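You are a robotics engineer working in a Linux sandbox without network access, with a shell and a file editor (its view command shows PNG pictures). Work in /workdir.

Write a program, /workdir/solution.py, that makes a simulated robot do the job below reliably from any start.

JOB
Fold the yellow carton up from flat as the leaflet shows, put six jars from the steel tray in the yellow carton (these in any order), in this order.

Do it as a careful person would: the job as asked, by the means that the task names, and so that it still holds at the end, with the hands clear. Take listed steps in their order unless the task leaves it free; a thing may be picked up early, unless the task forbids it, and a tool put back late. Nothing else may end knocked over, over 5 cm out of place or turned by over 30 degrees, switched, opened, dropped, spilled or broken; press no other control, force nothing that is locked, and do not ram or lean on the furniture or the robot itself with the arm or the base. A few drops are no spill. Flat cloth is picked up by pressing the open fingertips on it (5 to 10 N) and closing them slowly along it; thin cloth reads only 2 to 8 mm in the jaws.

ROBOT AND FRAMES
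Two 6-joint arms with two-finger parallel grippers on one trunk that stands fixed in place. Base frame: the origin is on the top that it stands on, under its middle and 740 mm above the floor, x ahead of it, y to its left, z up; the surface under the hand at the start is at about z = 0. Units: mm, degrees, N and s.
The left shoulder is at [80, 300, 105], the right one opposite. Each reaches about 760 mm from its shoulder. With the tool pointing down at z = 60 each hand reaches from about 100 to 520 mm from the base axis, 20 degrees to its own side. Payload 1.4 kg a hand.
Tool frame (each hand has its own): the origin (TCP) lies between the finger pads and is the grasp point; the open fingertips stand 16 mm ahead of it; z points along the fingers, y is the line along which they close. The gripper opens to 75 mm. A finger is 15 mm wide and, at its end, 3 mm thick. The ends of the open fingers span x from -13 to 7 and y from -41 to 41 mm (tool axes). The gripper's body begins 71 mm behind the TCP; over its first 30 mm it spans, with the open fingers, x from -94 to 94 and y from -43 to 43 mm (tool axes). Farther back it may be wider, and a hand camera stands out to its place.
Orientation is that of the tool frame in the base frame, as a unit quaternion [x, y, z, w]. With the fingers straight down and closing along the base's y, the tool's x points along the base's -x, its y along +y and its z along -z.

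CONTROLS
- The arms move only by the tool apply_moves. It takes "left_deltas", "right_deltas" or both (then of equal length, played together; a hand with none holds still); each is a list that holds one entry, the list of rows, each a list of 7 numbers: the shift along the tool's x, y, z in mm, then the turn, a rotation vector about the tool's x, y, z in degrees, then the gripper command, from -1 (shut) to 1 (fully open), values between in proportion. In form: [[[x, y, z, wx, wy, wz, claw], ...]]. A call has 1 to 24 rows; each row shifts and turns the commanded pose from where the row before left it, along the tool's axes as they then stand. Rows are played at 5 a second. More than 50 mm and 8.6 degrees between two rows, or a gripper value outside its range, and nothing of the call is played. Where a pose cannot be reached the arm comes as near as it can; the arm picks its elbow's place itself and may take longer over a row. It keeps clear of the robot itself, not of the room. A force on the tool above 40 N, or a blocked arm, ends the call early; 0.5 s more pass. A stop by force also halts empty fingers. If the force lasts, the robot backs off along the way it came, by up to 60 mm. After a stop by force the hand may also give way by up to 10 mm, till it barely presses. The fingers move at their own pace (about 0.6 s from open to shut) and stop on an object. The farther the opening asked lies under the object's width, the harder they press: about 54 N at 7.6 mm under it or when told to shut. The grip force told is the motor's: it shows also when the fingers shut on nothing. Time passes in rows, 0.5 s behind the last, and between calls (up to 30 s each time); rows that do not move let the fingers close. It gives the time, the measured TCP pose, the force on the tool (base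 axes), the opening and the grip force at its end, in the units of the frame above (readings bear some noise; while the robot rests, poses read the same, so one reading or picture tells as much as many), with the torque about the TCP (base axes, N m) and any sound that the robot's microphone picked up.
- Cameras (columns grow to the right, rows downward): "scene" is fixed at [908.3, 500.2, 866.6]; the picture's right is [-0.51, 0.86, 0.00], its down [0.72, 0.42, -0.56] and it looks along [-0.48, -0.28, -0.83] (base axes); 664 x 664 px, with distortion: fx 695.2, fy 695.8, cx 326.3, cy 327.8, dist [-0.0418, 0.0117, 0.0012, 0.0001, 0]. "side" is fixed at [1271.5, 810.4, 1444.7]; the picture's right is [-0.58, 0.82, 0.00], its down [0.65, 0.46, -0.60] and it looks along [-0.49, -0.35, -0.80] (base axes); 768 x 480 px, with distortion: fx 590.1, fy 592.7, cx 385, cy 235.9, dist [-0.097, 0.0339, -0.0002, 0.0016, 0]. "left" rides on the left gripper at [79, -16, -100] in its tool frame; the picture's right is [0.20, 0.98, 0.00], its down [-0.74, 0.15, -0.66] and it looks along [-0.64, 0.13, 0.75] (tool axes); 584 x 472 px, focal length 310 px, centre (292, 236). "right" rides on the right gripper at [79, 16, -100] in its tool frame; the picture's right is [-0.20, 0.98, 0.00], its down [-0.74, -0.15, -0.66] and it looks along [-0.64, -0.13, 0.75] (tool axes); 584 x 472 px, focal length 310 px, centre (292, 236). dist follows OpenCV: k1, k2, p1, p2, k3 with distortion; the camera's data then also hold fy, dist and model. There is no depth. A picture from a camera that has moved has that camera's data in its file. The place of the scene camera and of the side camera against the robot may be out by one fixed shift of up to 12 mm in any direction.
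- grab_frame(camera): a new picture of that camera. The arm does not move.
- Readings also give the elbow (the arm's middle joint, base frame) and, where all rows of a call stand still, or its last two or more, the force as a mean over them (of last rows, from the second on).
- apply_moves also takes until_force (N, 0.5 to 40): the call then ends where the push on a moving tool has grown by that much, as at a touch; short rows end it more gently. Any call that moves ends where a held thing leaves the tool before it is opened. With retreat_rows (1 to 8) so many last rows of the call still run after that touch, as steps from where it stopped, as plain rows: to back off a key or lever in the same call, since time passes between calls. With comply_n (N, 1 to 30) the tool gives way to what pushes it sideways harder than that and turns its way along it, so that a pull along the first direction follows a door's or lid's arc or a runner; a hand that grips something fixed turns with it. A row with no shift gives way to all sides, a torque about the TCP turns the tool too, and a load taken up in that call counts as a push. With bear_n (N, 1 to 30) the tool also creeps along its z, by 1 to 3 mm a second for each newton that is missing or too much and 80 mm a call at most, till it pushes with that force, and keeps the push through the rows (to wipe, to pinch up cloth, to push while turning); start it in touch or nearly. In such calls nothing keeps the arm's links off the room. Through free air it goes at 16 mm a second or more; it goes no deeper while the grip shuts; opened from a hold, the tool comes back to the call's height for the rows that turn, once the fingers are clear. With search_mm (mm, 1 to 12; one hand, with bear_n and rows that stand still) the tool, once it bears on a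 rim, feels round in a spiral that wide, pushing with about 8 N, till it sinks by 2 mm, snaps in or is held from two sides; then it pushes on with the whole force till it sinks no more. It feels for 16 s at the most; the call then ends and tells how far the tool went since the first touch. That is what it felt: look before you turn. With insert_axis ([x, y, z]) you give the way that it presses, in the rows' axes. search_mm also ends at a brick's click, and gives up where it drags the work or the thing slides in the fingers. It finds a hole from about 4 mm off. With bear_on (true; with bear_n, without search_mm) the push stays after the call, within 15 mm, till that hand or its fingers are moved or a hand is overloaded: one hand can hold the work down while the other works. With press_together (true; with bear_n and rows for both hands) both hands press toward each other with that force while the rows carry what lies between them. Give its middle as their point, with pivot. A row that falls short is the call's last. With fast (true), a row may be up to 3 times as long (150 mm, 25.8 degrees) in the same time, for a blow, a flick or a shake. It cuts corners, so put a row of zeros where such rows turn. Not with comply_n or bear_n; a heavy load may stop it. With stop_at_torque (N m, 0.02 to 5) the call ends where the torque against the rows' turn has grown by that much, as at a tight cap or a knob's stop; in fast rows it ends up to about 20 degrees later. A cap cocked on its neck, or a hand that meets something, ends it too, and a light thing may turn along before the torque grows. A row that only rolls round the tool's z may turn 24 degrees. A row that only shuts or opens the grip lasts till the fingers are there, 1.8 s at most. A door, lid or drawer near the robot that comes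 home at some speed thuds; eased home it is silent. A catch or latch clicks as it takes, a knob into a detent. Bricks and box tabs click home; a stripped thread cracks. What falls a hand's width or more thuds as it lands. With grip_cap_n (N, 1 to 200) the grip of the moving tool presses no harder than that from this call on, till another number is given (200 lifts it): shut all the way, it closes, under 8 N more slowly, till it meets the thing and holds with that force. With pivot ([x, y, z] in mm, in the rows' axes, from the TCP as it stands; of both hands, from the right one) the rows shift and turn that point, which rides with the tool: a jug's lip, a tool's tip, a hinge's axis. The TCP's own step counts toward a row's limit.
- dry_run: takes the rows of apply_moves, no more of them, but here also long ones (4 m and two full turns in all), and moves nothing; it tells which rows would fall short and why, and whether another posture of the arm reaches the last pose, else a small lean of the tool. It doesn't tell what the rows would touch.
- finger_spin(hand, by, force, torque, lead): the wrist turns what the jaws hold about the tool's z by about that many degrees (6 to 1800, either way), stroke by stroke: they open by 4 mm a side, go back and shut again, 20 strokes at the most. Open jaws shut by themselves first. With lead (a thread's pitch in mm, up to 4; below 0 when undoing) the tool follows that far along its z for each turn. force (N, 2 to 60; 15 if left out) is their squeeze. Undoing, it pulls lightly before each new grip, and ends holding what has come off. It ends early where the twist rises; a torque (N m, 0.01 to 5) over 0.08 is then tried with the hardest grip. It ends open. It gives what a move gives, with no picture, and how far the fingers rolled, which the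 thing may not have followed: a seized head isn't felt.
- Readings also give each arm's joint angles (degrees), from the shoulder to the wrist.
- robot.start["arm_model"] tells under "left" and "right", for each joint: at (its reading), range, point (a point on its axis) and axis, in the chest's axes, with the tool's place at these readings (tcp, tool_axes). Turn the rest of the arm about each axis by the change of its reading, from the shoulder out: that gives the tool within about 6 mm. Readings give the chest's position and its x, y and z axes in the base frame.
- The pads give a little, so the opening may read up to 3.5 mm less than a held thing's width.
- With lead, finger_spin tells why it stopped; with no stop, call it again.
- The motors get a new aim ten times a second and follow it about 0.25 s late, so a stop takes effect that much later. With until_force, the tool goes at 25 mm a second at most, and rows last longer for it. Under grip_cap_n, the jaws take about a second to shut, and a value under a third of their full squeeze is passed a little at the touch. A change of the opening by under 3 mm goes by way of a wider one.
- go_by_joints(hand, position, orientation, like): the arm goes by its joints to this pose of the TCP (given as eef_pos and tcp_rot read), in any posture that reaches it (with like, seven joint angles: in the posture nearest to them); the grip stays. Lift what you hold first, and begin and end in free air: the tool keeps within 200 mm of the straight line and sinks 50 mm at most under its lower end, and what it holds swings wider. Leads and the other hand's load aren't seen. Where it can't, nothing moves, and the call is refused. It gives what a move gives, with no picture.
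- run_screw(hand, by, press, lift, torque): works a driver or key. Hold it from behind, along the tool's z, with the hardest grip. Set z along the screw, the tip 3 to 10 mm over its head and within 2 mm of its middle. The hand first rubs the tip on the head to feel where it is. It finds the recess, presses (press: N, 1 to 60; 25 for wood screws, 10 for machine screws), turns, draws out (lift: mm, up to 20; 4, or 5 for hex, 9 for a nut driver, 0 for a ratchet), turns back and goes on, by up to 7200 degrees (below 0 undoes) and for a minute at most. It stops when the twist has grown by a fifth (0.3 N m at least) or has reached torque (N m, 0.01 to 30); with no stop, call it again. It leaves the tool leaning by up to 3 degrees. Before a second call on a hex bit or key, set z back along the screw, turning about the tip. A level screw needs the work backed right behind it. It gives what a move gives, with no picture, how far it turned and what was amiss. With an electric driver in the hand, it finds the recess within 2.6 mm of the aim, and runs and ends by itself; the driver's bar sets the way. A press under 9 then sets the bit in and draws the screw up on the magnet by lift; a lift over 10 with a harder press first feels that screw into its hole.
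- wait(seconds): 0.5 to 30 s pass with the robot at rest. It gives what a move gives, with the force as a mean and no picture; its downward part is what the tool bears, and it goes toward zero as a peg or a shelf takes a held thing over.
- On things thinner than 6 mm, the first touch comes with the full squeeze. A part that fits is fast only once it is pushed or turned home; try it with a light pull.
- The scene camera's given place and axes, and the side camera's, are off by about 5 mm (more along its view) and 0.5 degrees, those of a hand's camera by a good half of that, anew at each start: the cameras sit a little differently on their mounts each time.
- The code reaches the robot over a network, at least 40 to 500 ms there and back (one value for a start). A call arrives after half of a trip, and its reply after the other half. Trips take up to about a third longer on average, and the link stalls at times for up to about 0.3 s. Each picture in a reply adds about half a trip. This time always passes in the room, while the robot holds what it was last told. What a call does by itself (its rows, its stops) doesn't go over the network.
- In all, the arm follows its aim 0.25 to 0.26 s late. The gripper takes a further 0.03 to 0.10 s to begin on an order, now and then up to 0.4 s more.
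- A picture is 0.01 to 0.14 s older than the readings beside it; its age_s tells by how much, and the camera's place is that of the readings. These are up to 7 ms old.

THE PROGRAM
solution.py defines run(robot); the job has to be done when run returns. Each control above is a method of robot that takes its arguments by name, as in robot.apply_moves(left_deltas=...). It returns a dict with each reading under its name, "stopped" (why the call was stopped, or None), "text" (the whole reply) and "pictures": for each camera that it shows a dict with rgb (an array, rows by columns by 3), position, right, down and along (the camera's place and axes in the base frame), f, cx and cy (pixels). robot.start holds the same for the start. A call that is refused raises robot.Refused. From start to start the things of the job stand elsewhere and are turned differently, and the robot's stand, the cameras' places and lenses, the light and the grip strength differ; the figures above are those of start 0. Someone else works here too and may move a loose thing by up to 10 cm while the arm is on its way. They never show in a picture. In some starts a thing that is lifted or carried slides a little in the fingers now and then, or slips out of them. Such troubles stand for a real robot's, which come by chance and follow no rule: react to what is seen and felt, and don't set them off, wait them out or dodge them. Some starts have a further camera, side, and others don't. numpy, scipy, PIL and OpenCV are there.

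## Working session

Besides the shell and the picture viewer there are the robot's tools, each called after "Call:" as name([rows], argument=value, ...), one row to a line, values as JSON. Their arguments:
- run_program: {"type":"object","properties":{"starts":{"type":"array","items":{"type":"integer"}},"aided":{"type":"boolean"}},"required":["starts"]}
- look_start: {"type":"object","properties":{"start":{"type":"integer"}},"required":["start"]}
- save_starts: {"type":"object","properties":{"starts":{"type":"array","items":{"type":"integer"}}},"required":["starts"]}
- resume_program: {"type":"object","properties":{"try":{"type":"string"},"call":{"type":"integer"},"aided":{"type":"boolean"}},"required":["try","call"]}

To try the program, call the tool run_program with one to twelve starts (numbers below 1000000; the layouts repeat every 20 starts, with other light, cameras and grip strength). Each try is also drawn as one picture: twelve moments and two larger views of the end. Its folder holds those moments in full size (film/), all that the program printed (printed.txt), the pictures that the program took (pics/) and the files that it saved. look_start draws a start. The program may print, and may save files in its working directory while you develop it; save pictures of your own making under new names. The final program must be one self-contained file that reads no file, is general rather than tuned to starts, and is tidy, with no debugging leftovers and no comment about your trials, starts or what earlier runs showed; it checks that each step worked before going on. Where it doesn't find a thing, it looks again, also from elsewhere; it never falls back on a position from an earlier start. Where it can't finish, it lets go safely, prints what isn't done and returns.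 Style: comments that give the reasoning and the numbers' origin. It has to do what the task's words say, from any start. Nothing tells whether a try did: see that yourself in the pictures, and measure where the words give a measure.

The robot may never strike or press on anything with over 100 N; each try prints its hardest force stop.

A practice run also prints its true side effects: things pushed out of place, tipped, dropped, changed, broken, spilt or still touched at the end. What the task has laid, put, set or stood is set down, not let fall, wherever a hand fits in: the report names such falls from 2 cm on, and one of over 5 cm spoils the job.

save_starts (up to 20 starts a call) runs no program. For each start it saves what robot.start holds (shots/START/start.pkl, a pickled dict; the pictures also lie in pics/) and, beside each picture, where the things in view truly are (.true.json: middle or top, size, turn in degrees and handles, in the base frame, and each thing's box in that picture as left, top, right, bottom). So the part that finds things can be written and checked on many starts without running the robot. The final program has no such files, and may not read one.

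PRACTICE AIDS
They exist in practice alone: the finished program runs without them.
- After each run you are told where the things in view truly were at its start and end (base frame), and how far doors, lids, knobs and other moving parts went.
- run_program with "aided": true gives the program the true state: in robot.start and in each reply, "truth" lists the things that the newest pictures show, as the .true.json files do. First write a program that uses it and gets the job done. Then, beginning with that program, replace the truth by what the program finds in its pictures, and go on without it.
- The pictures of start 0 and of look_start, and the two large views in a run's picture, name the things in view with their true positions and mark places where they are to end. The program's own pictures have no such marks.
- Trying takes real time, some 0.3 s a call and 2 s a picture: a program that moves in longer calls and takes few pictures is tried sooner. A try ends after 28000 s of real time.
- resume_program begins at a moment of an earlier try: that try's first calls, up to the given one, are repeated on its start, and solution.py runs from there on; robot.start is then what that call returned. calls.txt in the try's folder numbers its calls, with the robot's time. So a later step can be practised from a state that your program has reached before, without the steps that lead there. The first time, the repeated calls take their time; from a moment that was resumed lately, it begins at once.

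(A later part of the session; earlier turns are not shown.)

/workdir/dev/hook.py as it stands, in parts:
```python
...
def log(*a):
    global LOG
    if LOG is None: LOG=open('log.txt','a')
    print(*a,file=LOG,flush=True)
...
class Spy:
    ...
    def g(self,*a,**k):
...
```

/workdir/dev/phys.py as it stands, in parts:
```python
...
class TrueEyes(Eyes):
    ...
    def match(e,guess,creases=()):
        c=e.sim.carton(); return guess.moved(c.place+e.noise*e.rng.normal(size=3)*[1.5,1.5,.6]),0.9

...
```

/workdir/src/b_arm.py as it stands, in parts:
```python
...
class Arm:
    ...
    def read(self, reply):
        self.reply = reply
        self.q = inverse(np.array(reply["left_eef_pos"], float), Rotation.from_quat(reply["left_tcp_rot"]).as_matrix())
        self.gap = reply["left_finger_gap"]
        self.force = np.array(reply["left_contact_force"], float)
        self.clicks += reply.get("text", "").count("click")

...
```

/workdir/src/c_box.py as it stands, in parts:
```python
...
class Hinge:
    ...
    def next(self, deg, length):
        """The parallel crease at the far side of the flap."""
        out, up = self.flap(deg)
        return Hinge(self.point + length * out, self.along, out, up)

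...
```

Call:
run_program(starts=[2,4,5,8,11,7,9,10], aided=true)

```text
start 2: the program ran to its end; ended at 542 s after 247 calls; force stops 0; side effects: none; picture: runs/030_start2/film.png
truly, at the start (base frame, mm): yellow carton middle [304.0, 216.0, 2.0], turned -174.0 degrees; jar middle [624.0, 223.0, 54.0], turned 174.0 degrees; yellow carton inside top [305.0, 213.0, 3.0], turned -174.0 degrees; jar middle [710.0, 135.0, 54.0], turned -161.0 degrees; jar middle [710.0, 223.0, 54.0], turned -169.0 degrees; jar middle [624.0, 135.0, 54.0], turned -177.0 degrees; jar middle [710.0, 47.0, 54.0], turned 166.0 degrees; jar middle [624.0, 47.0, 54.0], turned -172.0 degrees; yellow carton left front ear middle [461.0, 349.0, 2.0], turned to 0.0 degrees (shut 90.0, open 0.0); yellow carton left outer wall middle [461.0, 232.0, 2.0], turned to 0.0 degrees (shut 90.0, open 0.0); yellow carton left wall top middle [491.0, 235.0, 2.0], turned to 0.0 degrees (shut 90.0, open 0.0); yellow carton front wall middle [292.0, 334.0, 2.0], turned to 0.0 degrees (shut 90.0, open 0.0); yellow carton left inner wall middle [520.0, 238.0, 2.0], turned to 0.0 degrees (shut 90.0, open 0.0); leaflet middle [311.0, -99.0, 133.0], turned 173.0 degrees; yellow carton left back ear middle [484.0, 117.0, 2.0], turned to 0.0 degrees (shut 90.0, open 0.0); yellow carton back wall middle [316.0, 99.0, 2.0], turned to 0.0 degrees (shut 90.0, open 0.0)
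truly, at the end (base frame, mm): yellow carton middle [335.0, 220.0, 2.0], turned 83.0 degrees; jar middle [283.0, 230.0, 53.0], turned 155.0 degrees; yellow carton inside top [331.0, 221.0, 3.0], turned 83.0 degrees; jar middle [305.0, 301.0, 53.0], turned -176.0 degrees; jar middle [276.0, 152.0, 53.0], turned -178.0 degrees; jar middle [379.0, 297.0, 53.0], turned -161.0 degrees; jar middle [368.0, 217.0, 53.0], turned -179.0 degrees; jar middle [361.0, 139.0, 53.0], turned -163.0 degrees; yellow carton right back ear middle [300.0, 353.0, 29.0], turned to 89.7 degrees (shut 90.0, open 0.0); leaflet middle [311.0, -99.0, 133.0], turned 173.0 degrees; yellow carton back wall middle [243.0, 232.0, 28.0], turned to 86.3 degrees (shut 90.0, open 0.0); yellow carton right wall top middle [351.0, 347.0, 55.0], turned to 80.0 degrees (shut 90.0, open 0.0); yellow carton right inner wall middle [350.0, 343.0, 30.0], turned to 99.1 degrees (shut 90.0, open 0.0); yellow carton right outer wall middle [351.0, 350.0, 28.0], turned to 89.5 degrees (shut 90.0, open 0.0); yellow carton right front ear middle [402.0, 341.0, 30.0], turned to 89.7 degrees (shut 90.0, open 0.0); yellow carton left back ear middle [268.0, 100.0, 29.0], turned to 89.7 degrees (shut 90.0, open 0.0)
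truly, parts that move: yellow carton left front ear turns from 90 (shut) to 0 (open) degrees: 0 at the start, -3.4 to 154.1 on the way, 89.7 at the end; yellow carton left outer wall turns from 90 (shut) to 0 (open) degrees: 0 at the start, 0 to 93.4 on the way, 89.5 at the end; yellow carton left wall top turns from 90 (shut) to 0 (open) degrees: 0 at the start, 0 to 97.8 on the way, 80.9 at the end; yellow carton front wall turns from 90 (shut) to 0 (open) degrees: 0 at the start, 0 to 137 on the way, 86 at the end; yellow carton left inner wall turns from 90 (shut) to 0 (open) degrees: 0 at the start, -1.4 to 112.5 on the way, 98.2 at the end; yellow carton left back ear turns from 90 (shut) to 0 (open) degrees: 0 at the start, -3.7 to 154.7 on the way, 89.7 at the end; yellow carton back wall turns from 90 (shut) to 0 (open) degrees: 0 at the start, -0.1 to 137.3 on the way, 86.3 at the end; yellow carton right outer wall turns from 90 (shut) to 0 (open) degrees: 0 at the start, 0 to 91.5 on the way, 89.5 at the end

start 4: the program ran to its end; ended at 500 s after 211 calls; force stops 0; side effects: none; picture: runs/030_start4/film.png
truly, at the start (base frame, mm): yellow carton middle [285.0, 172.0, 2.0], turned -171.0 degrees; jar middle [694.0, 274.0, 54.0], turned -164.0 degrees; yellow carton inside top [286.0, 168.0, 3.0], turned -171.0 degrees; jar middle [702.0, 186.0, 54.0], turned -156.0 degrees; jar middle [616.0, 179.0, 54.0], turned -172.0 degrees; jar middle [710.0, 99.0, 54.0], turned 171.0 degrees; jar middle [624.0, 91.0, 54.0], turned -167.0 degrees; jar middle [608.0, 267.0, 54.0], turned 179.0 degrees; yellow carton left front ear middle [433.0, 315.0, 2.0], turned to 0.0 degrees (shut 90.0, open 0.0); yellow carton left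 outer wall middle [441.0, 198.0, 2.0], turned to 0.0 degrees (shut 90.0, open 0.0); yellow carton left wall top middle [470.0, 203.0, 2.0], turned to 0.0 degrees (shut 90.0, open 0.0); yellow carton left inner wall middle [499.0, 208.0, 2.0], turned to 0.0 degrees (shut 90.0, open 0.0); yellow carton front wall middle [266.0, 289.0, 2.0], turned to 0.0 degrees (shut 90.0, open 0.0); leaflet middle [351.0, -98.0, 133.0], turned 177.0 degrees; yellow carton left back ear middle [471.0, 85.0, 2.0], turned to 0.0 degrees (shut 90.0, open 0.0); yellow carton back wall middle [305.0, 55.0, 2.0], turned to 0.0 degrees (shut 90.0, open 0.0)
truly, at the end (base frame, mm): yellow carton middle [306.0, 135.0, 3.0], turned -96.0 degrees; jar middle [694.0, 274.0, 54.0], turned -164.0 degrees; yellow carton inside top [310.0, 135.0, 5.0], turned -96.0 degrees; jar middle [702.0, 186.0, 54.0], turned -156.0 degrees; jar middle [616.0, 179.0, 54.0], turned -172.0 degrees; jar middle [710.0, 99.0, 54.0], turned 171.0 degrees; jar middle [624.0, 91.0, 54.0], turned -167.0 degrees; jar middle [608.0, 267.0, 54.0], turned 179.0 degrees; yellow carton left inner wall middle [325.0, 319.0, 52.0], turned to 7.1 degrees (shut 90.0, open 0.0); yellow carton left wall top middle [325.0, 316.0, 23.0], turned to 56.1 degrees (shut 90.0, open 0.0); yellow carton left outer wall middle [322.0, 290.0, 11.0], turned to 21.0 degrees (shut 90.0, open 0.0); yellow carton left back ear middle [376.0, 264.0, 34.0], turned to 80.1 degrees (shut 90.0, open 0.0); yellow carton left front ear middle [265.0, 274.0, 34.0], turned to 82.3 degrees (shut 90.0, open 0.0); leaflet middle [351.0, -111.0, 133.0], turned 178.0 degrees; yellow carton front wall middle [210.0, 146.0, 29.0], turned to 79.3 degrees (shut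 90.0, open 0.0); yellow carton back wall middle [402.0, 126.0, 29.0], turned to 79.7 degrees (shut 90.0, open 0.0)
truly, parts that move: yellow carton left front ear turns from 90 (shut) to 0 (open) degrees: 0 at the start, -2.5 to 152.8 on the way, 82.3 at the end; yellow carton left outer wall turns from 90 (shut) to 0 (open) degrees: 0 at the start, -0.4 to 94.3 on the way, 21 at the end; yellow carton left wall top turns from 90 (shut) to 0 (open) degrees: 0 at the start, 0 to 98.2 on the way, 56.1 at the end; yellow carton left inner wall turns from 90 (shut) to 0 (open) degrees: 0 at the start, 0 to 24.4 on the way, 7.1 at the end; yellow carton front wall turns from 90 (shut) to 0 (open) degrees: 0 at the start, 0 to 136.4 on the way, 79.3 at the end; yellow carton left back ear turns from 90 (shut) to 0 (open) degrees: 0 at the start, -2.1 to 146.9 on the way, 80.1 at the end; yellow carton back wall turns from 90 (shut) to 0 (open) degrees: 0 at the start, -0.1 to 135.8 on the way, 79.7 at the end; yellow carton right outer wall turns from 90 (shut) to 0 (open) degrees: 0 at the start, -0.1 to 92.1 on the way, 49.6 at the end

start 5: the program ran to its end; ended at 526 s after 233 calls; force stops 0; side effects: none; picture: runs/030_start5/film.png
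truly, at the start (base frame, mm): yellow carton middle [280.0, 232.0, 2.0], turned -164.0 degrees; jar middle [724.0, 299.0, 54.0], turned -1.0 degrees; yellow carton inside top [282.0, 228.0, 3.0], turned -164.0 degrees; jar middle [625.0, 226.0, 54.0], turned 10.0 degrees; jar middle [709.0, 212.0, 54.0], turned -6.0 degrees; jar middle [695.0, 125.0, 54.0], turned -15.0 degrees; jar middle [610.0, 139.0, 54.0], turned 2.0 degrees; jar middle [639.0, 313.0, 54.0], turned -23.0 degrees; yellow carton left outer wall middle [432.0, 275.0, 2.0], turned to 0.0 degrees (shut 90.0, open 0.0); yellow carton left wall top middle [461.0, 283.0, 2.0], turned to 0.0 degrees (shut 90.0, open 0.0); yellow carton left inner wall middle [489.0, 291.0, 2.0], turned to 0.0 degrees (shut 90.0, open 0.0); yellow carton left front ear middle [411.0, 390.0, 2.0], turned to 0.0 degrees (shut 90.0, open 0.0); yellow carton left back ear middle [475.0, 165.0, 2.0], turned to 0.0 degrees (shut 90.0, open 0.0); yellow carton front wall middle [248.0, 345.0, 2.0], turned to 0.0 degrees (shut 90.0, open 0.0); leaflet middle [343.0, -88.0, 133.0], turned 178.0 degrees; yellow carton back wall middle [313.0, 118.0, 2.0], turned to 0.0 degrees (shut 90.0, open 0.0)
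truly, at the end (base frame, mm): yellow carton middle [348.0, 203.0, 2.0], turned 90.0 degrees; jar middle [291.0, 281.0, 53.0], turned -20.0 degrees; yellow carton inside top [344.0, 203.0, 3.0], turned 90.0 degrees; jar middle [296.0, 207.0, 53.0], turned 5.0 degrees; jar middle [300.0, 128.0, 53.0], turned -8.0 degrees; jar middle [381.0, 280.0, 53.0], turned -32.0 degrees; jar middle [382.0, 127.0, 53.0], turned 30.0 degrees; jar middle [385.0, 203.0, 53.0], turned -57.0 degrees; yellow carton right back ear middle [296.0, 330.0, 30.0], turned to 89.7 degrees (shut 90.0, open 0.0); leaflet middle [343.0, -88.0, 133.0], turned 178.0 degrees; yellow carton right wall top middle [348.0, 330.0, 55.0], turned to 80.2 degrees (shut 90.0, open 0.0); yellow carton back wall middle [254.0, 203.0, 28.0], turned to 86.1 degrees (shut 90.0, open 0.0); yellow carton right outer wall middle [348.0, 334.0, 28.0], turned to 89.5 degrees (shut 90.0, open 0.0); yellow carton right inner wall middle [348.0, 327.0, 30.0], turned to 98.9 degrees (shut 90.0, open 0.0); yellow carton right front ear middle [399.0, 330.0, 30.0], turned to 89.7 degrees (shut 90.0, open 0.0); yellow carton left wall top middle [348.0, 75.0, 55.0], turned to 81.0 degrees (shut 90.0, open 0.0)
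truly, parts that move: yellow carton left outer wall turns from 90 (shut) to 0 (open) degrees: 0 at the start, 0 to 94.4 on the way, 89.5 at the end; yellow carton left wall top turns from 90 (shut) to 0 (open) degrees: 0 at the start, 0 to 85.6 on the way, 81 at the end; yellow carton left inner wall turns from 90 (shut) to 0 (open) degrees: 0 at the start, 0 to 108.5 on the way, 98.2 at the end; yellow carton left front ear turns from 90 (shut) to 0 (open) degrees: 0 at the start, -2 to 152.7 on the way, 89.7 at the end; yellow carton left back ear turns from 90 (shut) to 0 (open) degrees: 0 at the start, -1.1 to 151.9 on the way, 89.7 at the end; yellow carton front wall turns from 90 (shut) to 0 (open) degrees: 0 at the start, 0 to 136 on the way, 86.1 at the end; yellow carton back wall turns from 90 (shut) to 0 (open) degrees: 0 at the start, -0.1 to 136.6 on the way, 86.1 at the end; yellow carton right outer wall turns from 90 (shut) to 0 (open) degrees: 0 at the start, -0.1 to 92.4 on the way, 89.5 at the end

start 8: the program ran to its end; ended at 363 s after 163 calls; force stops 0; side effects: none; picture: runs/030_start8/film.png
truly, at the start (base frame, mm): yellow carton middle [293.0, 197.0, 2.0], turned 179.0 degrees; jar middle [710.0, 294.0, 54.0], turned 161.0 degrees; yellow carton inside top [293.0, 193.0, 3.0], turned 179.0 degrees; jar middle [794.0, 275.0, 54.0], turned 178.0 degrees; jar middle [755.0, 104.0, 54.0], turned 153.0 degrees; jar middle [691.0, 208.0, 54.0], turned 170.0 degrees; jar middle [775.0, 189.0, 54.0], turned -174.0 degrees; jar middle [671.0, 123.0, 54.0], turned 175.0 degrees; yellow carton left front ear middle [464.0, 311.0, 2.0], turned to 0.0 degrees (shut 90.0, open 0.0); yellow carton front wall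 middle [295.0, 315.0, 2.0], turned to 0.0 degrees (shut 90.0, open 0.0); yellow carton left outer wall middle [450.0, 194.0, 2.0], turned to 0.0 degrees (shut 90.0, open 0.0); yellow carton left wall top middle [480.0, 194.0, 2.0], turned to 0.0 degrees (shut 90.0, open 0.0); leaflet middle [362.0, -116.0, 133.0], turned -178.0 degrees; yellow carton left inner wall middle [510.0, 193.0, 2.0], turned to 0.0 degrees (shut 90.0, open 0.0); yellow carton left back ear middle [460.0, 77.0, 2.0], turned to 0.0 degrees (shut 90.0, open 0.0); yellow carton back wall middle [291.0, 79.0, 2.0], turned to 0.0 degrees (shut 90.0, open 0.0)
truly, at the end (base frame, mm): yellow carton middle [372.0, 180.0, 2.0], turned -97.0 degrees; jar middle [710.0, 294.0, 54.0], turned 161.0 degrees; yellow carton inside top [376.0, 180.0, 3.0], turned -97.0 degrees; jar middle [794.0, 275.0, 54.0], turned 178.0 degrees; jar middle [755.0, 104.0, 54.0], turned 153.0 degrees; jar middle [691.0, 208.0, 54.0], turned 170.0 degrees; jar middle [775.0, 189.0, 54.0], turned -174.0 degrees; jar middle [671.0, 123.0, 54.0], turned 175.0 degrees; yellow carton left front ear middle [333.0, 321.0, 36.0], turned to 80.3 degrees (shut 90.0, open 0.0); yellow carton left inner wall middle [394.0, 349.0, 76.0], turned to 0.5 degrees (shut 90.0, open 0.0); yellow carton left wall top middle [393.0, 343.0, 47.0], turned to 24.2 degrees (shut 90.0, open 0.0); yellow carton left outer wall middle [391.0, 326.0, 23.0], turned to 52.5 degrees (shut 90.0, open 0.0); yellow carton left back ear middle [445.0, 307.0, 34.0], turned to 80.2 degrees (shut 90.0, open 0.0); yellow carton front wall middle [275.0, 193.0, 27.0], turned to 76.4 degrees (shut 90.0, open 0.0); yellow carton back wall middle [468.0, 168.0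, 28.0], turned to 79.3 degrees (shut 90.0, open 0.0); leaflet middle [362.0, -116.0, 133.0], turned -178.0 degrees
truly, parts that move: yellow carton left front ear turns from 90 (shut) to 0 (open) degrees: 0 at the start, -3.8 to 147.6 on the way, 80.3 at the end; yellow carton front wall turns from 90 (shut) to 0 (open) degrees: 0 at the start, 0 to 137.3 on the way, 76.4 at the end; yellow carton left outer wall turns from 90 (shut) to 0 (open) degrees: 0 at the start, 0 to 93.3 on the way, 52.5 at the end; yellow carton left wall top turns from 90 (shut) to 0 (open) degrees: 0 at the start, 0 to 49.5 on the way, 24.2 at the end; yellow carton left inner wall turns from 90 (shut) to 0 (open) degrees: 0 at the start, 0 to 12.8 on the way, 0.5 at the end; yellow carton left back ear turns from 90 (shut) to 0 (open) degrees: 0 at the start, -1.9 to 148.2 on the way, 80.2 at the end; yellow carton back wall turns from 90 (shut) to 0 (open) degrees: 0 at the start, -0.1 to 136.8 on the way, 79.3 at the end; yellow carton right outer wall turns from 90 (shut) to 0 (open) degrees: 0 at the start, -0.1 to 92.2 on the way, 45.5 at the end

start 11: the program ran to its end; ended at 594 s after 239 calls; force stops 1, the hardest at 40 N; side effects: none; picture: runs/030_start11/film.png
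truly, at the start (base frame, mm): yellow carton middle [290.0, 155.0, 2.0], turned -172.0 degrees; jar middle [609.0, 82.0, 54.0], turned -99.0 degrees; yellow carton inside top [290.0, 151.0, 3.0], turned -172.0 degrees; jar middle [697.0, 77.0, 54.0], turned -90.0 degrees; jar middle [789.0, 158.0, 54.0], turned -107.0 degrees; jar middle [784.0, 72.0, 54.0], turned -85.0 degrees; jar middle [613.0, 168.0, 54.0], turned -82.0 degrees; jar middle [701.0, 163.0, 54.0], turned -74.0 degrees; yellow carton left front ear middle [440.0, 295.0, 2.0], turned to 0.0 degrees (shut 90.0, open 0.0); yellow carton left outer wall middle [445.0, 178.0, 2.0], turned to 0.0 degrees (shut 90.0, open 0.0); yellow carton front wall middle [273.0, 272.0, 2.0], turned to 0.0 degrees (shut 90.0, open 0.0); yellow carton left wall top middle [475.0, 182.0, 2.0], turned to 0.0 degrees (shut 90.0, open 0.0); yellow carton left inner wall middle [504.0, 186.0, 2.0], turned to 0.0 degrees (shut 90.0, open 0.0); leaflet middle [360.0, -102.0, 133.0], turned 180.0 degrees; yellow carton left back ear middle [474.0, 64.0, 2.0], turned to 0.0 degrees (shut 90.0, open 0.0); yellow carton back wall middle [307.0, 38.0, 2.0], turned to 0.0 degrees (shut 90.0, open 0.0)
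truly, at the end (base frame, mm): yellow carton middle [320.0, 202.0, 2.0], turned 68.0 degrees; jar middle [275.0, 218.0, 53.0], turned -102.0 degrees; yellow carton inside top [316.0, 204.0, 3.0], turned 68.0 degrees; jar middle [252.0, 145.0, 53.0], turned -125.0 degrees; jar middle [304.0, 289.0, 53.0], turned -37.0 degrees; jar middle [356.0, 188.0, 53.0], turned -79.0 degrees; jar middle [326.0, 116.0, 53.0], turned -96.0 degrees; jar middle [382.0, 260.0, 53.0], turned -122.0 degrees; leaflet middle [360.0, -102.0, 133.0], turned 180.0 degrees; yellow carton back wall middle [233.0, 237.0, 28.0], turned to 86.0 degrees (shut 90.0, open 0.0); yellow carton right back ear middle [319.0, 340.0, 30.0], turned to 89.7 degrees (shut 90.0, open 0.0); yellow carton right wall top middle [367.0, 321.0, 55.0], turned to 80.1 degrees (shut 90.0, open 0.0); yellow carton right inner wall middle [366.0, 317.0, 30.0], turned to 99.0 degrees (shut 90.0, open 0.0); yellow carton right outer wall middle [368.0, 324.0, 28.0], turned to 89.5 degrees (shut 90.0, open 0.0); yellow carton left back ear middle [225.0, 103.0, 30.0], turned to 89.7 degrees (shut 90.0, open 0.0); yellow carton right front ear middle [415.0, 302.0, 30.0], turned to 89.7 degrees (shut 90.0, open 0.0)
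truly, parts that move: yellow carton left front ear turns from 90 (shut) to 0 (open) degrees: 0 at the start, -4.5 to 151.8 on the way, 89.7 at the end; yellow carton left outer wall turns from 90 (shut) to 0 (open) degrees: 0 at the start, 0 to 93.2 on the way, 89.5 at the end; yellow carton front wall turns from 90 (shut) to 0 (open) degrees: 0 at the start, 0 to 137.8 on the way, 86 at the end; yellow carton left wall top turns from 90 (shut) to 0 (open) degrees: 0 at the start, 0 to 92.1 on the way, 80.7 at the end; yellow carton left inner wall turns from 90 (shut) to 0 (open) degrees: 0 at the start, 0 to 112.8 on the way, 98.4 at the end; yellow carton left back ear turns from 90 (shut) to 0 (open) degrees: 0 at the start, -0.9 to 152.7 on the way, 89.7 at the end; yellow carton back wall turns from 90 (shut) to 0 (open) degrees: 0 at the start, -0.1 to 137 on the way, 86 at the end; yellow carton right outer wall turns from 90 (shut) to 0 (open) degrees: 0 at the start, 0 to 90.4 on the way, 89.5 at the end

start 7: the program ran to its end; ended at 550 s after 262 calls; force stops 0; side effects: none; picture: runs/030_start7/film.png
truly, at the start (base frame, mm): yellow carton middle [376.0, 190.0, 2.0], turned -176.0 degrees; jar middle [696.0, 234.0, 54.0], turned -19.0 degrees; yellow carton inside top [376.0, 186.0, 3.0], turned -176.0 degrees; jar middle [774.0, 138.0, 54.0], turned -2.0 degrees; jar middle [766.0, 50.0, 54.0], turned -11.0 degrees; jar middle [782.0, 226.0, 54.0], turned 3.0 degrees; jar middle [680.0, 58.0, 54.0], turned 6.0 degrees; jar middle [688.0, 146.0, 54.0], turned 14.0 degrees; yellow carton front wall middle [368.0, 308.0, 2.0], turned to 0.0 degrees (shut 90.0, open 0.0); yellow carton left front ear middle [537.0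, 318.0, 2.0], turned to 0.0 degrees (shut 90.0, open 0.0); yellow carton left outer wall middle [533.0, 201.0, 2.0], turned to 0.0 degrees (shut 90.0, open 0.0); leaflet middle [333.0, -115.0, 133.0], turned 176.0 degrees; yellow carton left wall top middle [563.0, 203.0, 2.0], turned to 0.0 degrees (shut 90.0, open 0.0); yellow carton right front ear middle [199.0, 295.0, 2.0], turned to 0.0 degrees (shut 90.0, open 0.0); yellow carton right outer wall middle [219.0, 179.0, 2.0], turned to 0.0 degrees (shut 90.0, open 0.0); yellow carton left inner wall middle [592.0, 205.0, 2.0], turned to 0.0 degrees (shut 90.0, open 0.0)
truly, at the end (base frame, mm): yellow carton middle [332.0, 225.0, 2.0], turned -89.0 degrees; jar middle [284.0, 306.0, 53.0], turned -9.0 degrees; yellow carton inside top [336.0, 225.0, 3.0], turned -89.0 degrees; jar middle [282.0, 226.0, 53.0], turned 10.0 degrees; jar middle [280.0, 154.0, 53.0], turned -3.0 degrees; jar middle [363.0, 304.0, 53.0], turned -25.0 degrees; jar middle [368.0, 154.0, 53.0], turned 22.0 degrees; jar middle [370.0, 231.0, 53.0], turned 17.0 degrees; leaflet middle [333.0, -115.0, 133.0], turned 176.0 degrees; yellow carton left front ear middle [279.0, 352.0, 30.0], turned to 89.7 degrees (shut 90.0, open 0.0); yellow carton left wall top middle [330.0, 353.0, 55.0], turned to 80.3 degrees (shut 90.0, open 0.0); yellow carton front wall middle [239.0, 224.0, 28.0], turned to 86.1 degrees (shut 90.0, open 0.0); yellow carton left outer wall middle [330.0, 356.0, 28.0], turned to 89.5 degrees (shut 90.0, open 0.0); yellow carton left inner wall middle [330.0, 349.0, 30.0], turned to 98.8 degrees (shut 90.0, open 0.0); yellow carton left back ear middle [382.0, 353.0, 30.0], turned to 89.7 degrees (shut 90.0, open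 0.0); yellow carton right front ear middle [282.0, 97.0, 30.0], turned to 89.7 degrees (shut 90.0, open 0.0)
truly, parts that move: yellow carton front wall turns from 90 (shut) to 0 (open) degrees: 0 at the start, 0 to 143 on the way, 86.1 at the end; yellow carton left front ear turns from 90 (shut) to 0 (open) degrees: 0 at the start, -14.2 to 153.7 on the way, 89.7 at the end; yellow carton left outer wall turns from 90 (shut) to 0 (open) degrees: 0 at the start, 0 to 92 on the way, 89.5 at the end; yellow carton left wall top turns from 90 (shut) to 0 (open) degrees: 0 at the start, -0.2 to 91.5 on the way, 80.3 at the end; yellow carton right front ear turns from 90 (shut) to 0 (open) degrees: 0 at the start, -14.2 to 150 on the way, 89.7 at the end; yellow carton right outer wall turns from 90 (shut) to 0 (open) degrees: 0 at the start, 0 to 94.1 on the way, 89.5 at the end; yellow carton left inner wall turns from 90 (shut) to 0 (open) degrees: 0 at the start, 0 to 109.4 on the way, 98.8 at the end; yellow carton back wall turns from 90 (shut) to 0 (open) degrees: 0 at the start, -0.1 to 141.5 on the way, 86.1 at the end

start 9: the program ran to its end; ended at 832 s after 358 calls; force stops 0; side effects: none; picture: runs/030_start9/film.png
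truly, at the start (base frame, mm): yellow carton middle [331.0, 206.0, 2.0], turned -172.0 degrees; jar middle [766.0, 54.0, 54.0], turned 7.0 degrees; yellow carton inside top [332.0, 202.0, 3.0], turned -172.0 degrees; jar middle [680.0, 49.0, 54.0], turned 23.0 degrees; jar middle [761.0, 142.0, 54.0], turned 12.0 degrees; jar middle [686.0, -39.0, 54.0], turned 15.0 degrees; jar middle [675.0, 137.0, 54.0], turned -10.0 degrees; jar middle [772.0, -34.0, 54.0], turned -2.0 degrees; yellow carton front wall middle [315.0, 323.0, 2.0], turned to 0.0 degrees (shut 90.0, open 0.0); yellow carton left front ear middle [482.0, 345.0, 2.0], turned to 0.0 degrees (shut 90.0, open 0.0); yellow carton left outer wall middle [487.0, 228.0, 2.0], turned to 0.0 degrees (shut 90.0, open 0.0); yellow carton left wall top middle [517.0, 232.0, 2.0], turned to 0.0 degrees (shut 90.0, open 0.0); yellow carton left inner wall middle [546.0, 236.0, 2.0], turned to 0.0 degrees (shut 90.0, open 0.0); leaflet middle [323.0, -94.0, 133.0], turned -173.0 degrees; yellow carton back wall middle [348.0, 89.0, 2.0], turned to 0.0 degrees (shut 90.0, open 0.0); yellow carton left back ear middle [515.0, 114.0, 2.0], turned to 0.0 degrees (shut 90.0, open 0.0)
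truly, at the end (base frame, mm): yellow carton middle [320.0, 222.0, 2.0], turned 75.0 degrees; jar middle [270.0, 233.0, 53.0], turned -29.0 degrees; yellow carton inside top [316.0, 223.0, 3.0], turned 75.0 degrees; jar middle [293.0, 307.0, 53.0], turned 40.0 degrees; jar middle [252.0, 160.0, 53.0], turned -16.0 degrees; jar middle [370.0, 287.0, 53.0], turned -41.0 degrees; jar middle [331.0, 137.0, 53.0], turned 14.0 degrees; jar middle [766.0, 161.0, 54.0], turned 16.0 degrees; yellow carton back wall middle [230.0, 246.0, 28.0], turned to 86.2 degrees (shut 90.0, open 0.0); leaflet middle [323.0, -94.0, 133.0], turned -173.0 degrees; yellow carton right back ear middle [303.0, 359.0, 30.0], turned to 89.7 degrees (shut 90.0, open 0.0); yellow carton right wall top middle [353.0, 346.0, 55.0], turned to 80.0 degrees (shut 90.0, open 0.0); yellow carton right inner wall middle [352.0, 342.0, 30.0], turned to 99.1 degrees (shut 90.0, open 0.0); yellow carton right outer wall middle [354.0, 349.0, 28.0], turned to 89.5 degrees (shut 90.0, open 0.0); yellow carton right front ear middle [403.0, 332.0, 30.0], turned to 89.7 degrees (shut 90.0, open 0.0); yellow carton left back ear middle [237.0, 112.0, 30.0], turned to 89.7 degrees (shut 90.0, open 0.0)
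truly, parts that move: yellow carton front wall turns from 90 (shut) to 0 (open) degrees: 0 at the start, 0 to 138.5 on the way, 86 at the end; yellow carton left front ear turns from 90 (shut) to 0 (open) degrees: 0 at the start, -5.6 to 146.8 on the way, 89.7 at the end; yellow carton left outer wall turns from 90 (shut) to 0 (open) degrees: 0 at the start, 0 to 93.4 on the way, 89.5 at the end; yellow carton left wall top turns from 90 (shut) to 0 (open) degrees: 0 at the start, 0 to 96.6 on the way, 80.2 at the end; yellow carton left inner wall turns from 90 (shut) to 0 (open) degrees: 0 at the start, 0 to 101.9 on the way, 98.9 at the end; yellow carton back wall turns from 90 (shut) to 0 (open) degrees: 0 at the start, -0.1 to 137.8 on the way, 86.2 at the end; yellow carton left back ear turns from 90 (shut) to 0 (open) degrees: 0 at the start, -0.8 to 151.9 on the way, 89.7 at the end; yellow carton right outer wall turns from 90 (shut) to 0 (open) degrees: 0 at the start, 0 to 91.2 on the way, 89.5 at the end

start 10: the program ran to its end; ended at 533 s after 251 calls; force stops 0; side effects: none; picture: runs/030_start10/film.png
truly, at the start (base frame, mm): yellow carton middle [358.0, 188.0, 2.0], turned -177.0 degrees; jar middle [760.0, 158.0, 54.0], turned -175.0 degrees; yellow carton inside top [358.0, 184.0, 3.0], turned -177.0 degrees; jar middle [697.0, 263.0, 54.0], turned 160.0 degrees; jar middle [676.0, 178.0, 54.0], turned 169.0 degrees; jar middle [781.0, 243.0, 54.0], turned 177.0 degrees; jar middle [656.0, 92.0, 54.0], turned 174.0 degrees; jar middle [739.0, 72.0, 54.0], turned 152.0 degrees; yellow carton front wall middle [352.0, 306.0, 2.0], turned to 0.0 degrees (shut 90.0, open 0.0); yellow carton left front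 ear middle [521.0, 313.0, 2.0], turned to 0.0 degrees (shut 90.0, open 0.0); yellow carton left outer wall middle [515.0, 196.0, 2.0], turned to 0.0 degrees (shut 90.0, open 0.0); yellow carton left wall top middle [545.0, 197.0, 2.0], turned to 0.0 degrees (shut 90.0, open 0.0); leaflet middle [329.0, -86.0, 133.0], turned -178.0 degrees; yellow carton left inner wall middle [574.0, 199.0, 2.0], turned to 0.0 degrees (shut 90.0, open 0.0); yellow carton right front ear middle [183.0, 296.0, 2.0], turned to 0.0 degrees (shut 90.0, open 0.0); yellow carton back wall middle [364.0, 70.0, 2.0], turned to 0.0 degrees (shut 90.0, open 0.0)
truly, at the end (base frame, mm): yellow carton middle [356.0, 209.0, 2.0], turned 90.0 degrees; jar middle [302.0, 212.0, 53.0], turned 178.0 degrees; yellow carton inside top [352.0, 209.0, 3.0], turned 90.0 degrees; jar middle [302.0, 289.0, 53.0], turned 175.0 degrees; jar middle [305.0, 136.0, 53.0], turned 130.0 degrees; jar middle [388.0, 290.0, 53.0], turned 161.0 degrees; jar middle [386.0, 132.0, 53.0], turned 180.0 degrees; jar middle [388.0, 208.0, 53.0], turned 156.0 degrees; yellow carton right back ear middle [305.0, 337.0, 30.0], turned to 89.7 degrees (shut 90.0, open 0.0); leaflet middle [329.0, -86.0, 133.0], turned -178.0 degrees; yellow carton right wall top middle [356.0, 337.0, 55.0], turned to 81.8 degrees (shut 90.0, open 0.0); yellow carton back wall middle [262.0, 209.0, 28.0], turned to 85.9 degrees (shut 90.0, open 0.0); yellow carton right outer wall middle [356.0, 340.0, 28.0], turned to 89.5 degrees (shut 90.0, open 0.0); yellow carton right inner wall middle [356.0, 333.0, 29.0], turned to 97.4 degrees (shut 90.0, open 0.0); yellow carton right front ear middle [408.0, 336.0, 30.0], turned to 89.7 degrees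 (shut 90.0, open 0.0); yellow carton left back ear middle [303.0, 81.0, 30.0], turned to 89.7 degrees (shut 90.0, open 0.0)
truly, parts that move: yellow carton front wall turns from 90 (shut) to 0 (open) degrees: 0 at the start, 0 to 135 on the way, 85.9 at the end; yellow carton left front ear turns from 90 (shut) to 0 (open) degrees: 0 at the start, -0.9 to 147 on the way, 89.7 at the end; yellow carton left outer wall turns from 90 (shut) to 0 (open) degrees: 0 at the start, 0 to 94.1 on the way, 89.5 at the end; yellow carton left wall top turns from 90 (shut) to 0 (open) degrees: 0 at the start, -0.1 to 92.7 on the way, 79.9 at the end; yellow carton left inner wall turns from 90 (shut) to 0 (open) degrees: 0 at the start, 0 to 109.1 on the way, 99.2 at the end; yellow carton right front ear turns from 90 (shut) to 0 (open) degrees: 0 at the start, -0.9 to 154.9 on the way, 89.7 at the end; yellow carton back wall turns from 90 (shut) to 0 (open) degrees: 0 at the start, -0.1 to 135.2 on the way, 85.9 at the end; yellow carton right outer wall turns from 90 (shut) to 0 (open) degrees: 0 at the start, -0.1 to 92.8 on the way, 89.5 at the end
```

```bash
cd /workdir && ./S
```

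```text
030_start10  w35 P35 w49 C49 e64 e74 C74 e89 e97 l105 C105 l120 C120 k136 C136** k156 C156** FOLDED T179 j185 j193 j201 j209 j217 j225 R235 R243 DONE real 1052 cpu 79
030_start11  w18 P18 w31 C31 e46 e54 C54 e69 e77 l85 C85 l100 C100 k116 C116** k137 C137** FOLDED C167 T174 j181 j189 j197 j205 j213 j221 R231 DONE real 1129 cpu 69
030_start2  w18 P18 w32 C32 e47 e55 C55 e70 e78 l86 C86 l101 C101 k117 C117 k135** k152 C152** FOLDED C173 T180 j187 j195 j203 j211 j221 j231 R239 DONE real 1084 cpu 71
030_start4  w18 P18 P24 w38 C38 e55 e63 e68 C68 e83 e91 l99 C99 l114 C114 k130 C130 k149 k160 C160 k177 C177 k194 C194 FAIL [('fold', 1391), ('each', 1382), ('until', 1262)] Trouble('an end is not locked') real 1016 cpu 78
030_start5  w18 P18 P24 w38 C38 e53 e61 C61 e77 e85 l93 C93 l108 C108 k124 C124** k145 C145** FOLDED T167 j173 j181 j189 j197 j207 j215 R225 DONE real 1035 cpu 72
030_start7  w52 P52 w66 C66 e87 e95 C95 e109 e117 l125 C125 l140 C140 k155 C155** k176 C176** FOLDED T200 j206 j214 j222 j230 j238 j246 R254 DONE real 1107 cpu 79
030_start8  w18 P18 w31 C31 e46 e54 C54 e69 e77 l85 C85 l100 C100 k116 C116 k133 k139 C139 k151 k157 FAIL [('fold', 1391), ('each', 1382), ('until', 1262)] Trouble('an end is not locked') real 759 cpu 65
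030_start9  w18 P18 w32 C32 e47 e55 C55 e70 e78 l86 C86 l101 C101 k116 C116** k136 C136** FOLDED C158 T165 j176 j188 j200 j212 j224 R306 R321 R336 R348 ck', 1625), ('until', 1262)] Trouble('not all six jars are in the carton (a jar is not to be seen)') real 1495 cpu 114
```

```bash
cd /workdir && ./L 4 128 160 170; echo; ./L 8 114 140 170; echo; ./L 2 120 136 170
```

```text
128 294s bend [282,396,51] e[-1,2,-3] f[-1,-3,0] g3.0 | [364,251,114] z4 T1 w+78 w-77 e++84 e+-80 o+58
129 296s let_go [265,435,126] e[-1,0,0] f[-2,-5,-2] g29.7 | [365,251,113] w+78 w-77 e++83 e+-80 o+50
 130 see [352,252,-247] w+78 w-78 e++84 e+-80 e-+82 e--86 o+53 o-48 sh0.76 j6 moved[4,7,0] 1.5s err[1,0,0] 
>> lock_end i+ @130 cpu45
>> carry @130 cpu45
131 304s approach [448,299,82] e[-2,4,-3] f[-6,-2,-2] g43.7 | [365,251,113] w-77 e+-80 e--85 o+50 o-47
 132 see [351,253,-247] sh0.71 j6 moved[-1,1,0] 0.4s err[0,0,0] 
133 307s carry [440,296,39] e[-4,4,-5] f[2,0,0] g2.0 | [366,251,114] w+78 w-77 e+-80 e--85 o+50 o-47
134 308s carry [447,234,43] e[-3,4,-4] f[2,1,0] g2.0 | [365,228,91] z4 T1 w+78 w-77 e+-80 e--85 o+50 o-47
135 310s let_go [457,233,83] e[-2,3,-8] f[-9,1,-3] g29.9 | [365,228,91] w-77 e+-80 e--85 o+50 o-47
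 136 see [353,230,-269] sh0.87 j6 moved[3,0,1] 0.5s err[3,0,0] 
 style 9 cost [61.]
137 o50 t1 i1 L68 g40/0 A(r61 n14) B(r50 n-24) Ax-88 z87 e[-2,-1] in0
 138 see [352,230,-269] sh0.77 j6 moved[-1,0,0] 0.5s err[2,1,0] 
139 o58 t4 i5 L67 g2/56 A(r26 n1) B(r26 n-2) Ax-42 z77 e[-3,-2] in0
140 o94 t46 i12 L151 g2/56 A(r23 n-1) B(r24 n-3) Ax31 z69 e[-18,28] in5
141 o7 t89 i11 L113 g2/56 A(r27 n3) B(r27 n1) Ax-48 z42 e[-1,8] in96 T7
142 o23 t44 i1 L93 g60/0 A(r30 n46) B(r5 n-8) Ax-106 z40 e[-3,-2] in90 T1
143 o8 t64 i4 L88 g14/1 A(r-2 n13) B(r-5 n0) Ax-68 z10 e[1,-1] in73
144 o8 t78 i3 L89 g2/56 A(r-5 n2) B(r-5 n0) Ax-56 z10 e[1,-1] in67
145 o12 t44 i1 L89 g60/0 A(r13 n40) B(r-17 n-13) Ax-97 z10 e[-3,0] in76
146 338s let_go [335,351,82] e[-3,2,-5] f[0,0,-4] g60.5 | [375,152,91] w+79 w-80 e++82 e+-78 o+21 t+44
 147 see [364,147,-269] w+76 w-82 e++84 e+-82 e-+82 e--87 o+27 t+27 i+4 o-49 sh0.73 j6 moved[14,-76,0] 1.5s err[3,-6,0] t+:-17 o+:6
148 342s go [101,380,141] e[0,1,1] f[1,0,1] g74.8 | [375,152,91] w+79 e++82 o+21 t+44
 149 see [363,156,-269] w+76 w-82 e++83 e+-81 e-+81 e--85 o+31 t+17 i+19 o-50 sh0.77 j6 moved[13,-67,0] 1.4s err[2,3,0] i+:18 t+:-27 o+:10
>> lock_end i+ @149 cpu53
 style 8 cost [346.]
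150 o21 t44 i1 L69 g33/0 A(r64 n17) B(r63 n-16) Ax-94 z79 e[-4,0] in0
 151 see [364,156,-268] sh0.75 j6 moved[1,0,0] 0.5s err[3,2,1] i+:19 t+:-26 o+:9
152 o21 t46 i1 L68 g2/56 A(r34 n1) B(r34 n-1) Ax-66 z58 e[-3,0] in-1
153 o65 t85 i5 L152 g2/56 A(r34 n-1) B(r34 n-3) Ax14 z67 e[-22,25] in13
154 o63 t98 i11 L115 g0/43 A(r39 n2) B(r39 n2) Ax20 z60 e[-5,11] in15
155 o61 t98 i11 L93 g60/0 A(r-21 n15) B(r38 n1) Ax-42 z62 e[-4,17] in15
156 o61 t90 i23 L82 g15/1 A(r18 n-2) B(r33 n-2) Ax-1 z52 e[17,42] in15
157 o60 t89 i24 L83 g0/38 A(r28 n-2) B(r28 n-2) Ax7 z53 e[18,41] in15
158 o66 t90 i19 L85 g60/0 A(r-23 n3) B(r37 n2) Ax-38 z54 e[-7,4] in23
159 371s let_go [339,273,122] e[-3,4,-6] f[0,-2,-3] g60.3 | [374,131,92] w+80 w-80 e++84 e+-80 o+33 t+56 i+11
 160 see [363,133,-268] w+78 w-83 e++83 e+-81 e-+81 e--85 o+38 t+19 i+43 o-50 sh0.75 j6 moved[7,-23,0] 1.7s err[3,0,0] i+:32 t+:-38 o+:6
>> lock_end i+ @160 cpu57
>> carry @160 cpu57

114 262s bend [304,395,54] e[1,-1,0] f[5,3,0] g2.8 | [370,258,118] z5 T1 w+78 w-78 e++80 e+-81 o+57
115 264s let_go [283,433,128] e[2,-2,2] f[-1,-4,0] g29.7 | [370,259,118] w+78 w-78 e++80 e+-81 o+50
 116 see [381,256,118] w+78 w-79 e++80 e+-81 e-+85 e--84 o+51 o-48 sh0.97 j6 moved[1,3,-1] 1.6s err[2,-1,0] 
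>> lock_end i+ @116 cpu41
>> carry @116 cpu41
117 272s approach [287,204,88] e[0,-1,2] f[3,0,3] g43.8 | [370,259,118] w+78 e++80 e-+85 o+50 o-47
 118 see [382,255,118] sh0.97 j6 moved[0,-1,0] 0.5s err[3,-1,0] 
119 275s carry [293,208,46] e[0,-1,3] f[0,0,0] g2.1 | [373,260,118] w+77 e++80 e-+85 o+50 o-47
120 277s carry [281,218,48] e[1,-2,2] f[4,-3,1] g2.1 | [374,225,91] z3 T1 w+77 e++80 e-+85 o+50 o-47
121 279s let_go [270,221,91] e[0,1,0] f[2,0,-2] g30.4 | [374,225,91] w+77 e++80 e-+85 o+50 o-47
 122 see [386,223,90] sh0.97 j6 moved[6,3,0] 0.4s err[3,0,-1] 
 style 9 cost [62.]
123 o50 t1 i1 L68 g41/0 A(r63 n12) B(r51 n-27) Ax-89 z89 e[0,3] in0
 124 see [385,223,90] sh0.96 j6 moved[0,0,0] 0.4s err[2,0,-1] 
125 o59 t4 i4 L68 g2/55 A(r26 n-1) B(r26 n-3) Ax-40 z78 e[1,-1] in2
126 o93 t45 i13 L150 g2/55 A(r23 n-1) B(r23 n-3) Ax29 z70 e[-12,32] in14
127 o76 t36 i4 L116 g2/54 A(r-0 n0) B(r-0 n-2) Ax-11 z59 e[-8,12] in59
128 o52 t24 i2 L93 g60/0 A(r3 n42) B(r-13 n-16) Ax-77 z44 e[2,1] in73
129 o32 t50 i3 L87 g15/9 A(r-15 n3) B(r-16 n-12) Ax-48 z21 e[9,11] in68
130 o50 t42 i0 L86 g7/55 A(r-15 n2) B(r-14 n-6) Ax-36 z35 e[16,24] in68
131 o51 t24 i0 L86 g60/0 A(r-10 n28) B(r-20 n-31) Ax-60 z33 e[3,1] in69
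132 307s let_go [372,318,108] e[0,-5,-3] f[-5,0,-3] g59.9 | [370,156,89] w+77 w-80 e++80 e+-80 o+51 t+24
 133 see [380,153,89] w+77 w-81 e++81 e+-80 e-+84 e--83 o+52 t+28 i+62 o-46 sh0.99 j6 moved[-2,-55,-1] 1.4s err[1,0,0] i+:61
>> lock_end i+ @133 cpu48
 style 8 cost [348.]
134 o53 t24 i0 L141 g33/0 A(r52 n-45) B(r22 n-60) Ax-1 z111 e[1,3] in0
 135 see [380,152,89] sh0.94 j6 moved[0,-1,0] 0.3s err[2,0,0] i+:60
136 o53 t24 i0 L141 g0/42 A(r11 n-25) B(r11 n-26) Ax-12 z67 e[3,0] in0
137 o53 t24 i0 L141 g60/0 A(r38 n-14) B(r-16 n-40) Ax-29 z91 e[1,1] in0
138 318s let_go [357,238,114] e[1,-1,2] f[0,2,-1] g60.1 | [369,155,89] w+77 w-79 e++80 e+-80 o+53 t+24
 139 see [380,153,89] w+77 w-81 e++81 e+-80 e-+84 e--82 o+54 t+43 i+63 o-47 sh0.94 j6 moved[0,0,0] 1.7s err[2,0,0] i+:63 t+:19
>> lock_end i+ @139 cpu51
>> carry @139 cpu52
140 326s approach [271,154,88] e[1,-1,1] f[2,-2,2] g44.2 | [369,155,89] w+77 e++80 e-+83 o+53 t+24 o-46

120 273s carry [444,275,44] e[-2,-2,0] f[0,1,0] g2.2 | [356,237,113] w+77 w-79 e+-84 e--84 o+47 o-47
121 275s carry [448,230,48] e[-1,0,1] f[-3,0,-2] g2.2 | [354,229,91] z3 T1 w+77 w-79 e+-84 e--84 o+47 o-47
122 276s let_go [457,230,87] e[0,0,-4] f[-9,0,-3] g30.1 | [354,229,91] w+77 w-79 e+-84 e--84 o+47 o-47
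 123 see [354,229,-270] sh0.97 j6 moved[4,-1,0] 0.4s err[2,0,-1] 
 style 9 cost [60.]
124 o47 t1 i1 L68 g42/0 A(r57 n14) B(r44 n-25) Ax-89 z80 e[1,-4] in0
 125 see [353,230,-269] sh0.94 j6 moved[0,0,0] 0.4s err[2,0,0] 
126 o57 t4 i4 L67 g4/3 A(r23 n2) B(r23 n-2) Ax-44 z73 e[-7,-6] in-2 ng left the tool
127 o59 t4 i4 L68 g2/52 A(r24 n-1) B(r24 n-3) Ax-39 z76 e[-1,-2] in-1
128 o93 t46 i13 L151 g2/52 A(r21 n0) B(r21 n-2) Ax27 z70 e[-16,29] in12
129 o65 t46 i4 L114 g2/52 A(r-3 n1) B(r-3 n-1) Ax-23 z54 e[-4,6] in71
130 o52 t22 i2 L93 g60/0 A(r6 n48) B(r-12 n-10) Ax-82 z45 e[-1,0] in71
131 o22 t55 i6 L87 g15/4 A(r-11 n4) B(r-12 n-10) Ax-54 z17 e[5,7] in66
132 o21 t71 i-1 L88 g3/53 A(r-7 n2) B(r-7 n-1) Ax-52 z20 e[3,9] in68
133 o35 t34 i1 L89 g60/0 A(r-5 n44) B(r-23 n-14) Ax-86 z20 e[-2,0] in72
134 309s let_go [347,345,91] e[0,0,-6] f[-5,-2,-4] g59.9 | [355,157,89] w+77 w-78 e++83 e+-84 o+37 t+34
 135 see [354,159,-271] w+77 w-81 e++84 e+-86 e-+80 e--82 o+41 t+18 i+13 o-48 sh0.98 j6 moved[1,-61,-2] 1.6s err[2,1,0] i+:12 t+:-16
>> lock_end i+ @135 cpu44
 style 8 cost [346.]
136 o37 t34 i1 L73 g33/0 A(r57 n18) B(r57 n-15) Ax-79 z89 e[-2,-1] in0
```

```bash
cd /workdir && cat > dev/locks.py <<'P'
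import glob,re,sys
for d in sorted(sum([glob.glob(f'/workdir/runs/{r}_*') for r in sys.argv[1:]],[])):
    L=open(d+'/log.txt').read().split('\n')
    for i,l in enumerate(L):
        if re.match(r'\d+ o\d+ t-?\d i-?\d L68 g[34]\d',l):
            S=[x for x in L[i+1:i+12] if re.match(r'\d+ o-?\d',x)]; k=[n for n,x in enumerate(S) if re.search(' L1[45]\d ',x)]
            if not k: continue
            f=lambda x:re.sub(r' B\([^)]*\)| z\d+|/\d+| ng left.*','',x.split(' ',1)[1])
            st=next(x for x in L[i::-1] if 'style' in x).split()[1]; see=next(x for x in L[i:] if ' see ' in x)
            print(d[-11:].split('/')[-1].replace('start',''),st,re.search(r'\[[^]]*\]',see)[0],re.search(r'err\[[^]]*\]',see)[0][3:],f(S[k[-1]]),'>',f(S[k[-1]+1]))
P
python3 dev/locks.py 029 030
```

```text
029_1 11 [351,212,-450] [3,-1,0] o90 t51 i12 L151 g3 A(r25 n-0) Ax29 e[-17,28] in9 > o90 t87 i8 L115 g0 A(r22 n2) Ax29 e[-5,7] in18
029_12 9 [343,232,-269] [2,-1,0] o93 t47 i12 L151 g2 A(r27 n-1) Ax33 e[-16,29] in6 > o91 t83 i9 L115 g0 A(r26 n1) Ax33 e[-3,7] in17
029_6 9 [350,228,90] [2,0,0] o93 t47 i12 L151 g2 A(r30 n-2) Ax36 e[-15,30] in3 > o91 t83 i10 L115 g0 A(r28 n1) Ax36 e[-4,7] in14
030_10 9 [361,219,90] [2,1,0] o94 t45 i13 L151 g2 A(r23 n-0) Ax30 e[-14,29] in10 > o88 t85 i10 L114 g0 A(r35 n0) Ax40 e[-1,7] in13
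030_10 11 [361,219,270] [2,0,0] o90 t50 i12 L151 g2 A(r23 n-1) Ax26 e[-16,29] in11 > o90 t85 i8 L115 g0 A(r23 n0) Ax31 e[-5,7] in16
030_11 9 [352,227,-269] [4,-1,0] o93 t46 i13 L151 g2 A(r27 n-2) Ax33 e[-12,29] in11 > o92 t75 i10 L114 g0 A(r23 n1) Ax31 e[-2,11] in25
030_11 11 [350,211,-450] [5,-2,-1] o90 t49 i13 L150 g2 A(r27 n-1) Ax30 e[-12,30] in12 > o90 t84 i8 L114 g0 A(r25 n1) Ax33 e[-3,8] in20
030_2 9 [353,230,-269] [2,0,0] o93 t46 i13 L151 g2 A(r21 n0) Ax27 e[-16,29] in12 > o65 t46 i4 L114 g2 A(r-3 n1) Ax-23 e[-4,6] in71
030_4 9 [352,230,-269] [2,1,0] o94 t46 i12 L151 g2 A(r23 n-1) Ax31 e[-18,28] in5 > o7 t89 i11 L113 g2 A(r27 n3) Ax-48 e[-1,8] in96 T7
030_5 9 [349,230,-270] [2,1,0] o94 t46 i12 L151 g2 A(r27 n-0) Ax34 e[-14,30] in6 > o92 t73 i11 L115 g0 A(r27 n1) Ax35 e[-3,12] in16
030_7 12 [426,234,-450] [3,0,0] o94 t46 i12 L151 g2 A(r28 n-3) Ax35 e[-15,37] in6 > o91 t82 i10 L115 g0 A(r27 n1) Ax35 e[-4,11] in17
030_7 9 [349,233,-629] [3,0,0] o90 t50 i12 L151 g2 A(r30 n-2) Ax33 e[-16,30] in5 > o90 t85 i8 L115 g0 A(r34 n-0) Ax41 e[-5,5] in7
030_8 9 [385,223,90] [2,0,-1] o93 t45 i13 L150 g2 A(r23 n-1) Ax29 e[-12,32] in14 > o76 t36 i4 L116 g2 A(r-0 n0) Ax-11 e[-8,12] in59
030_9 9 [350,229,90] [2,0,0] o93 t46 i13 L151 g2 A(r23 n0) Ax29 e[-13,29] in13 > o92 t76 i10 L115 g0 A(r19 n1) Ax27 e[-3,11] in26/workdir/dev/locks.py:6: SyntaxWarning: invalid escape sequence '\d'
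  S=[x for x in L[i+1:i+12] if re.match(r'\d+ o-?\d',x)]; k=[n for n,x in enumerate(S) if re.search(' L1[45]\d ',x)]
```

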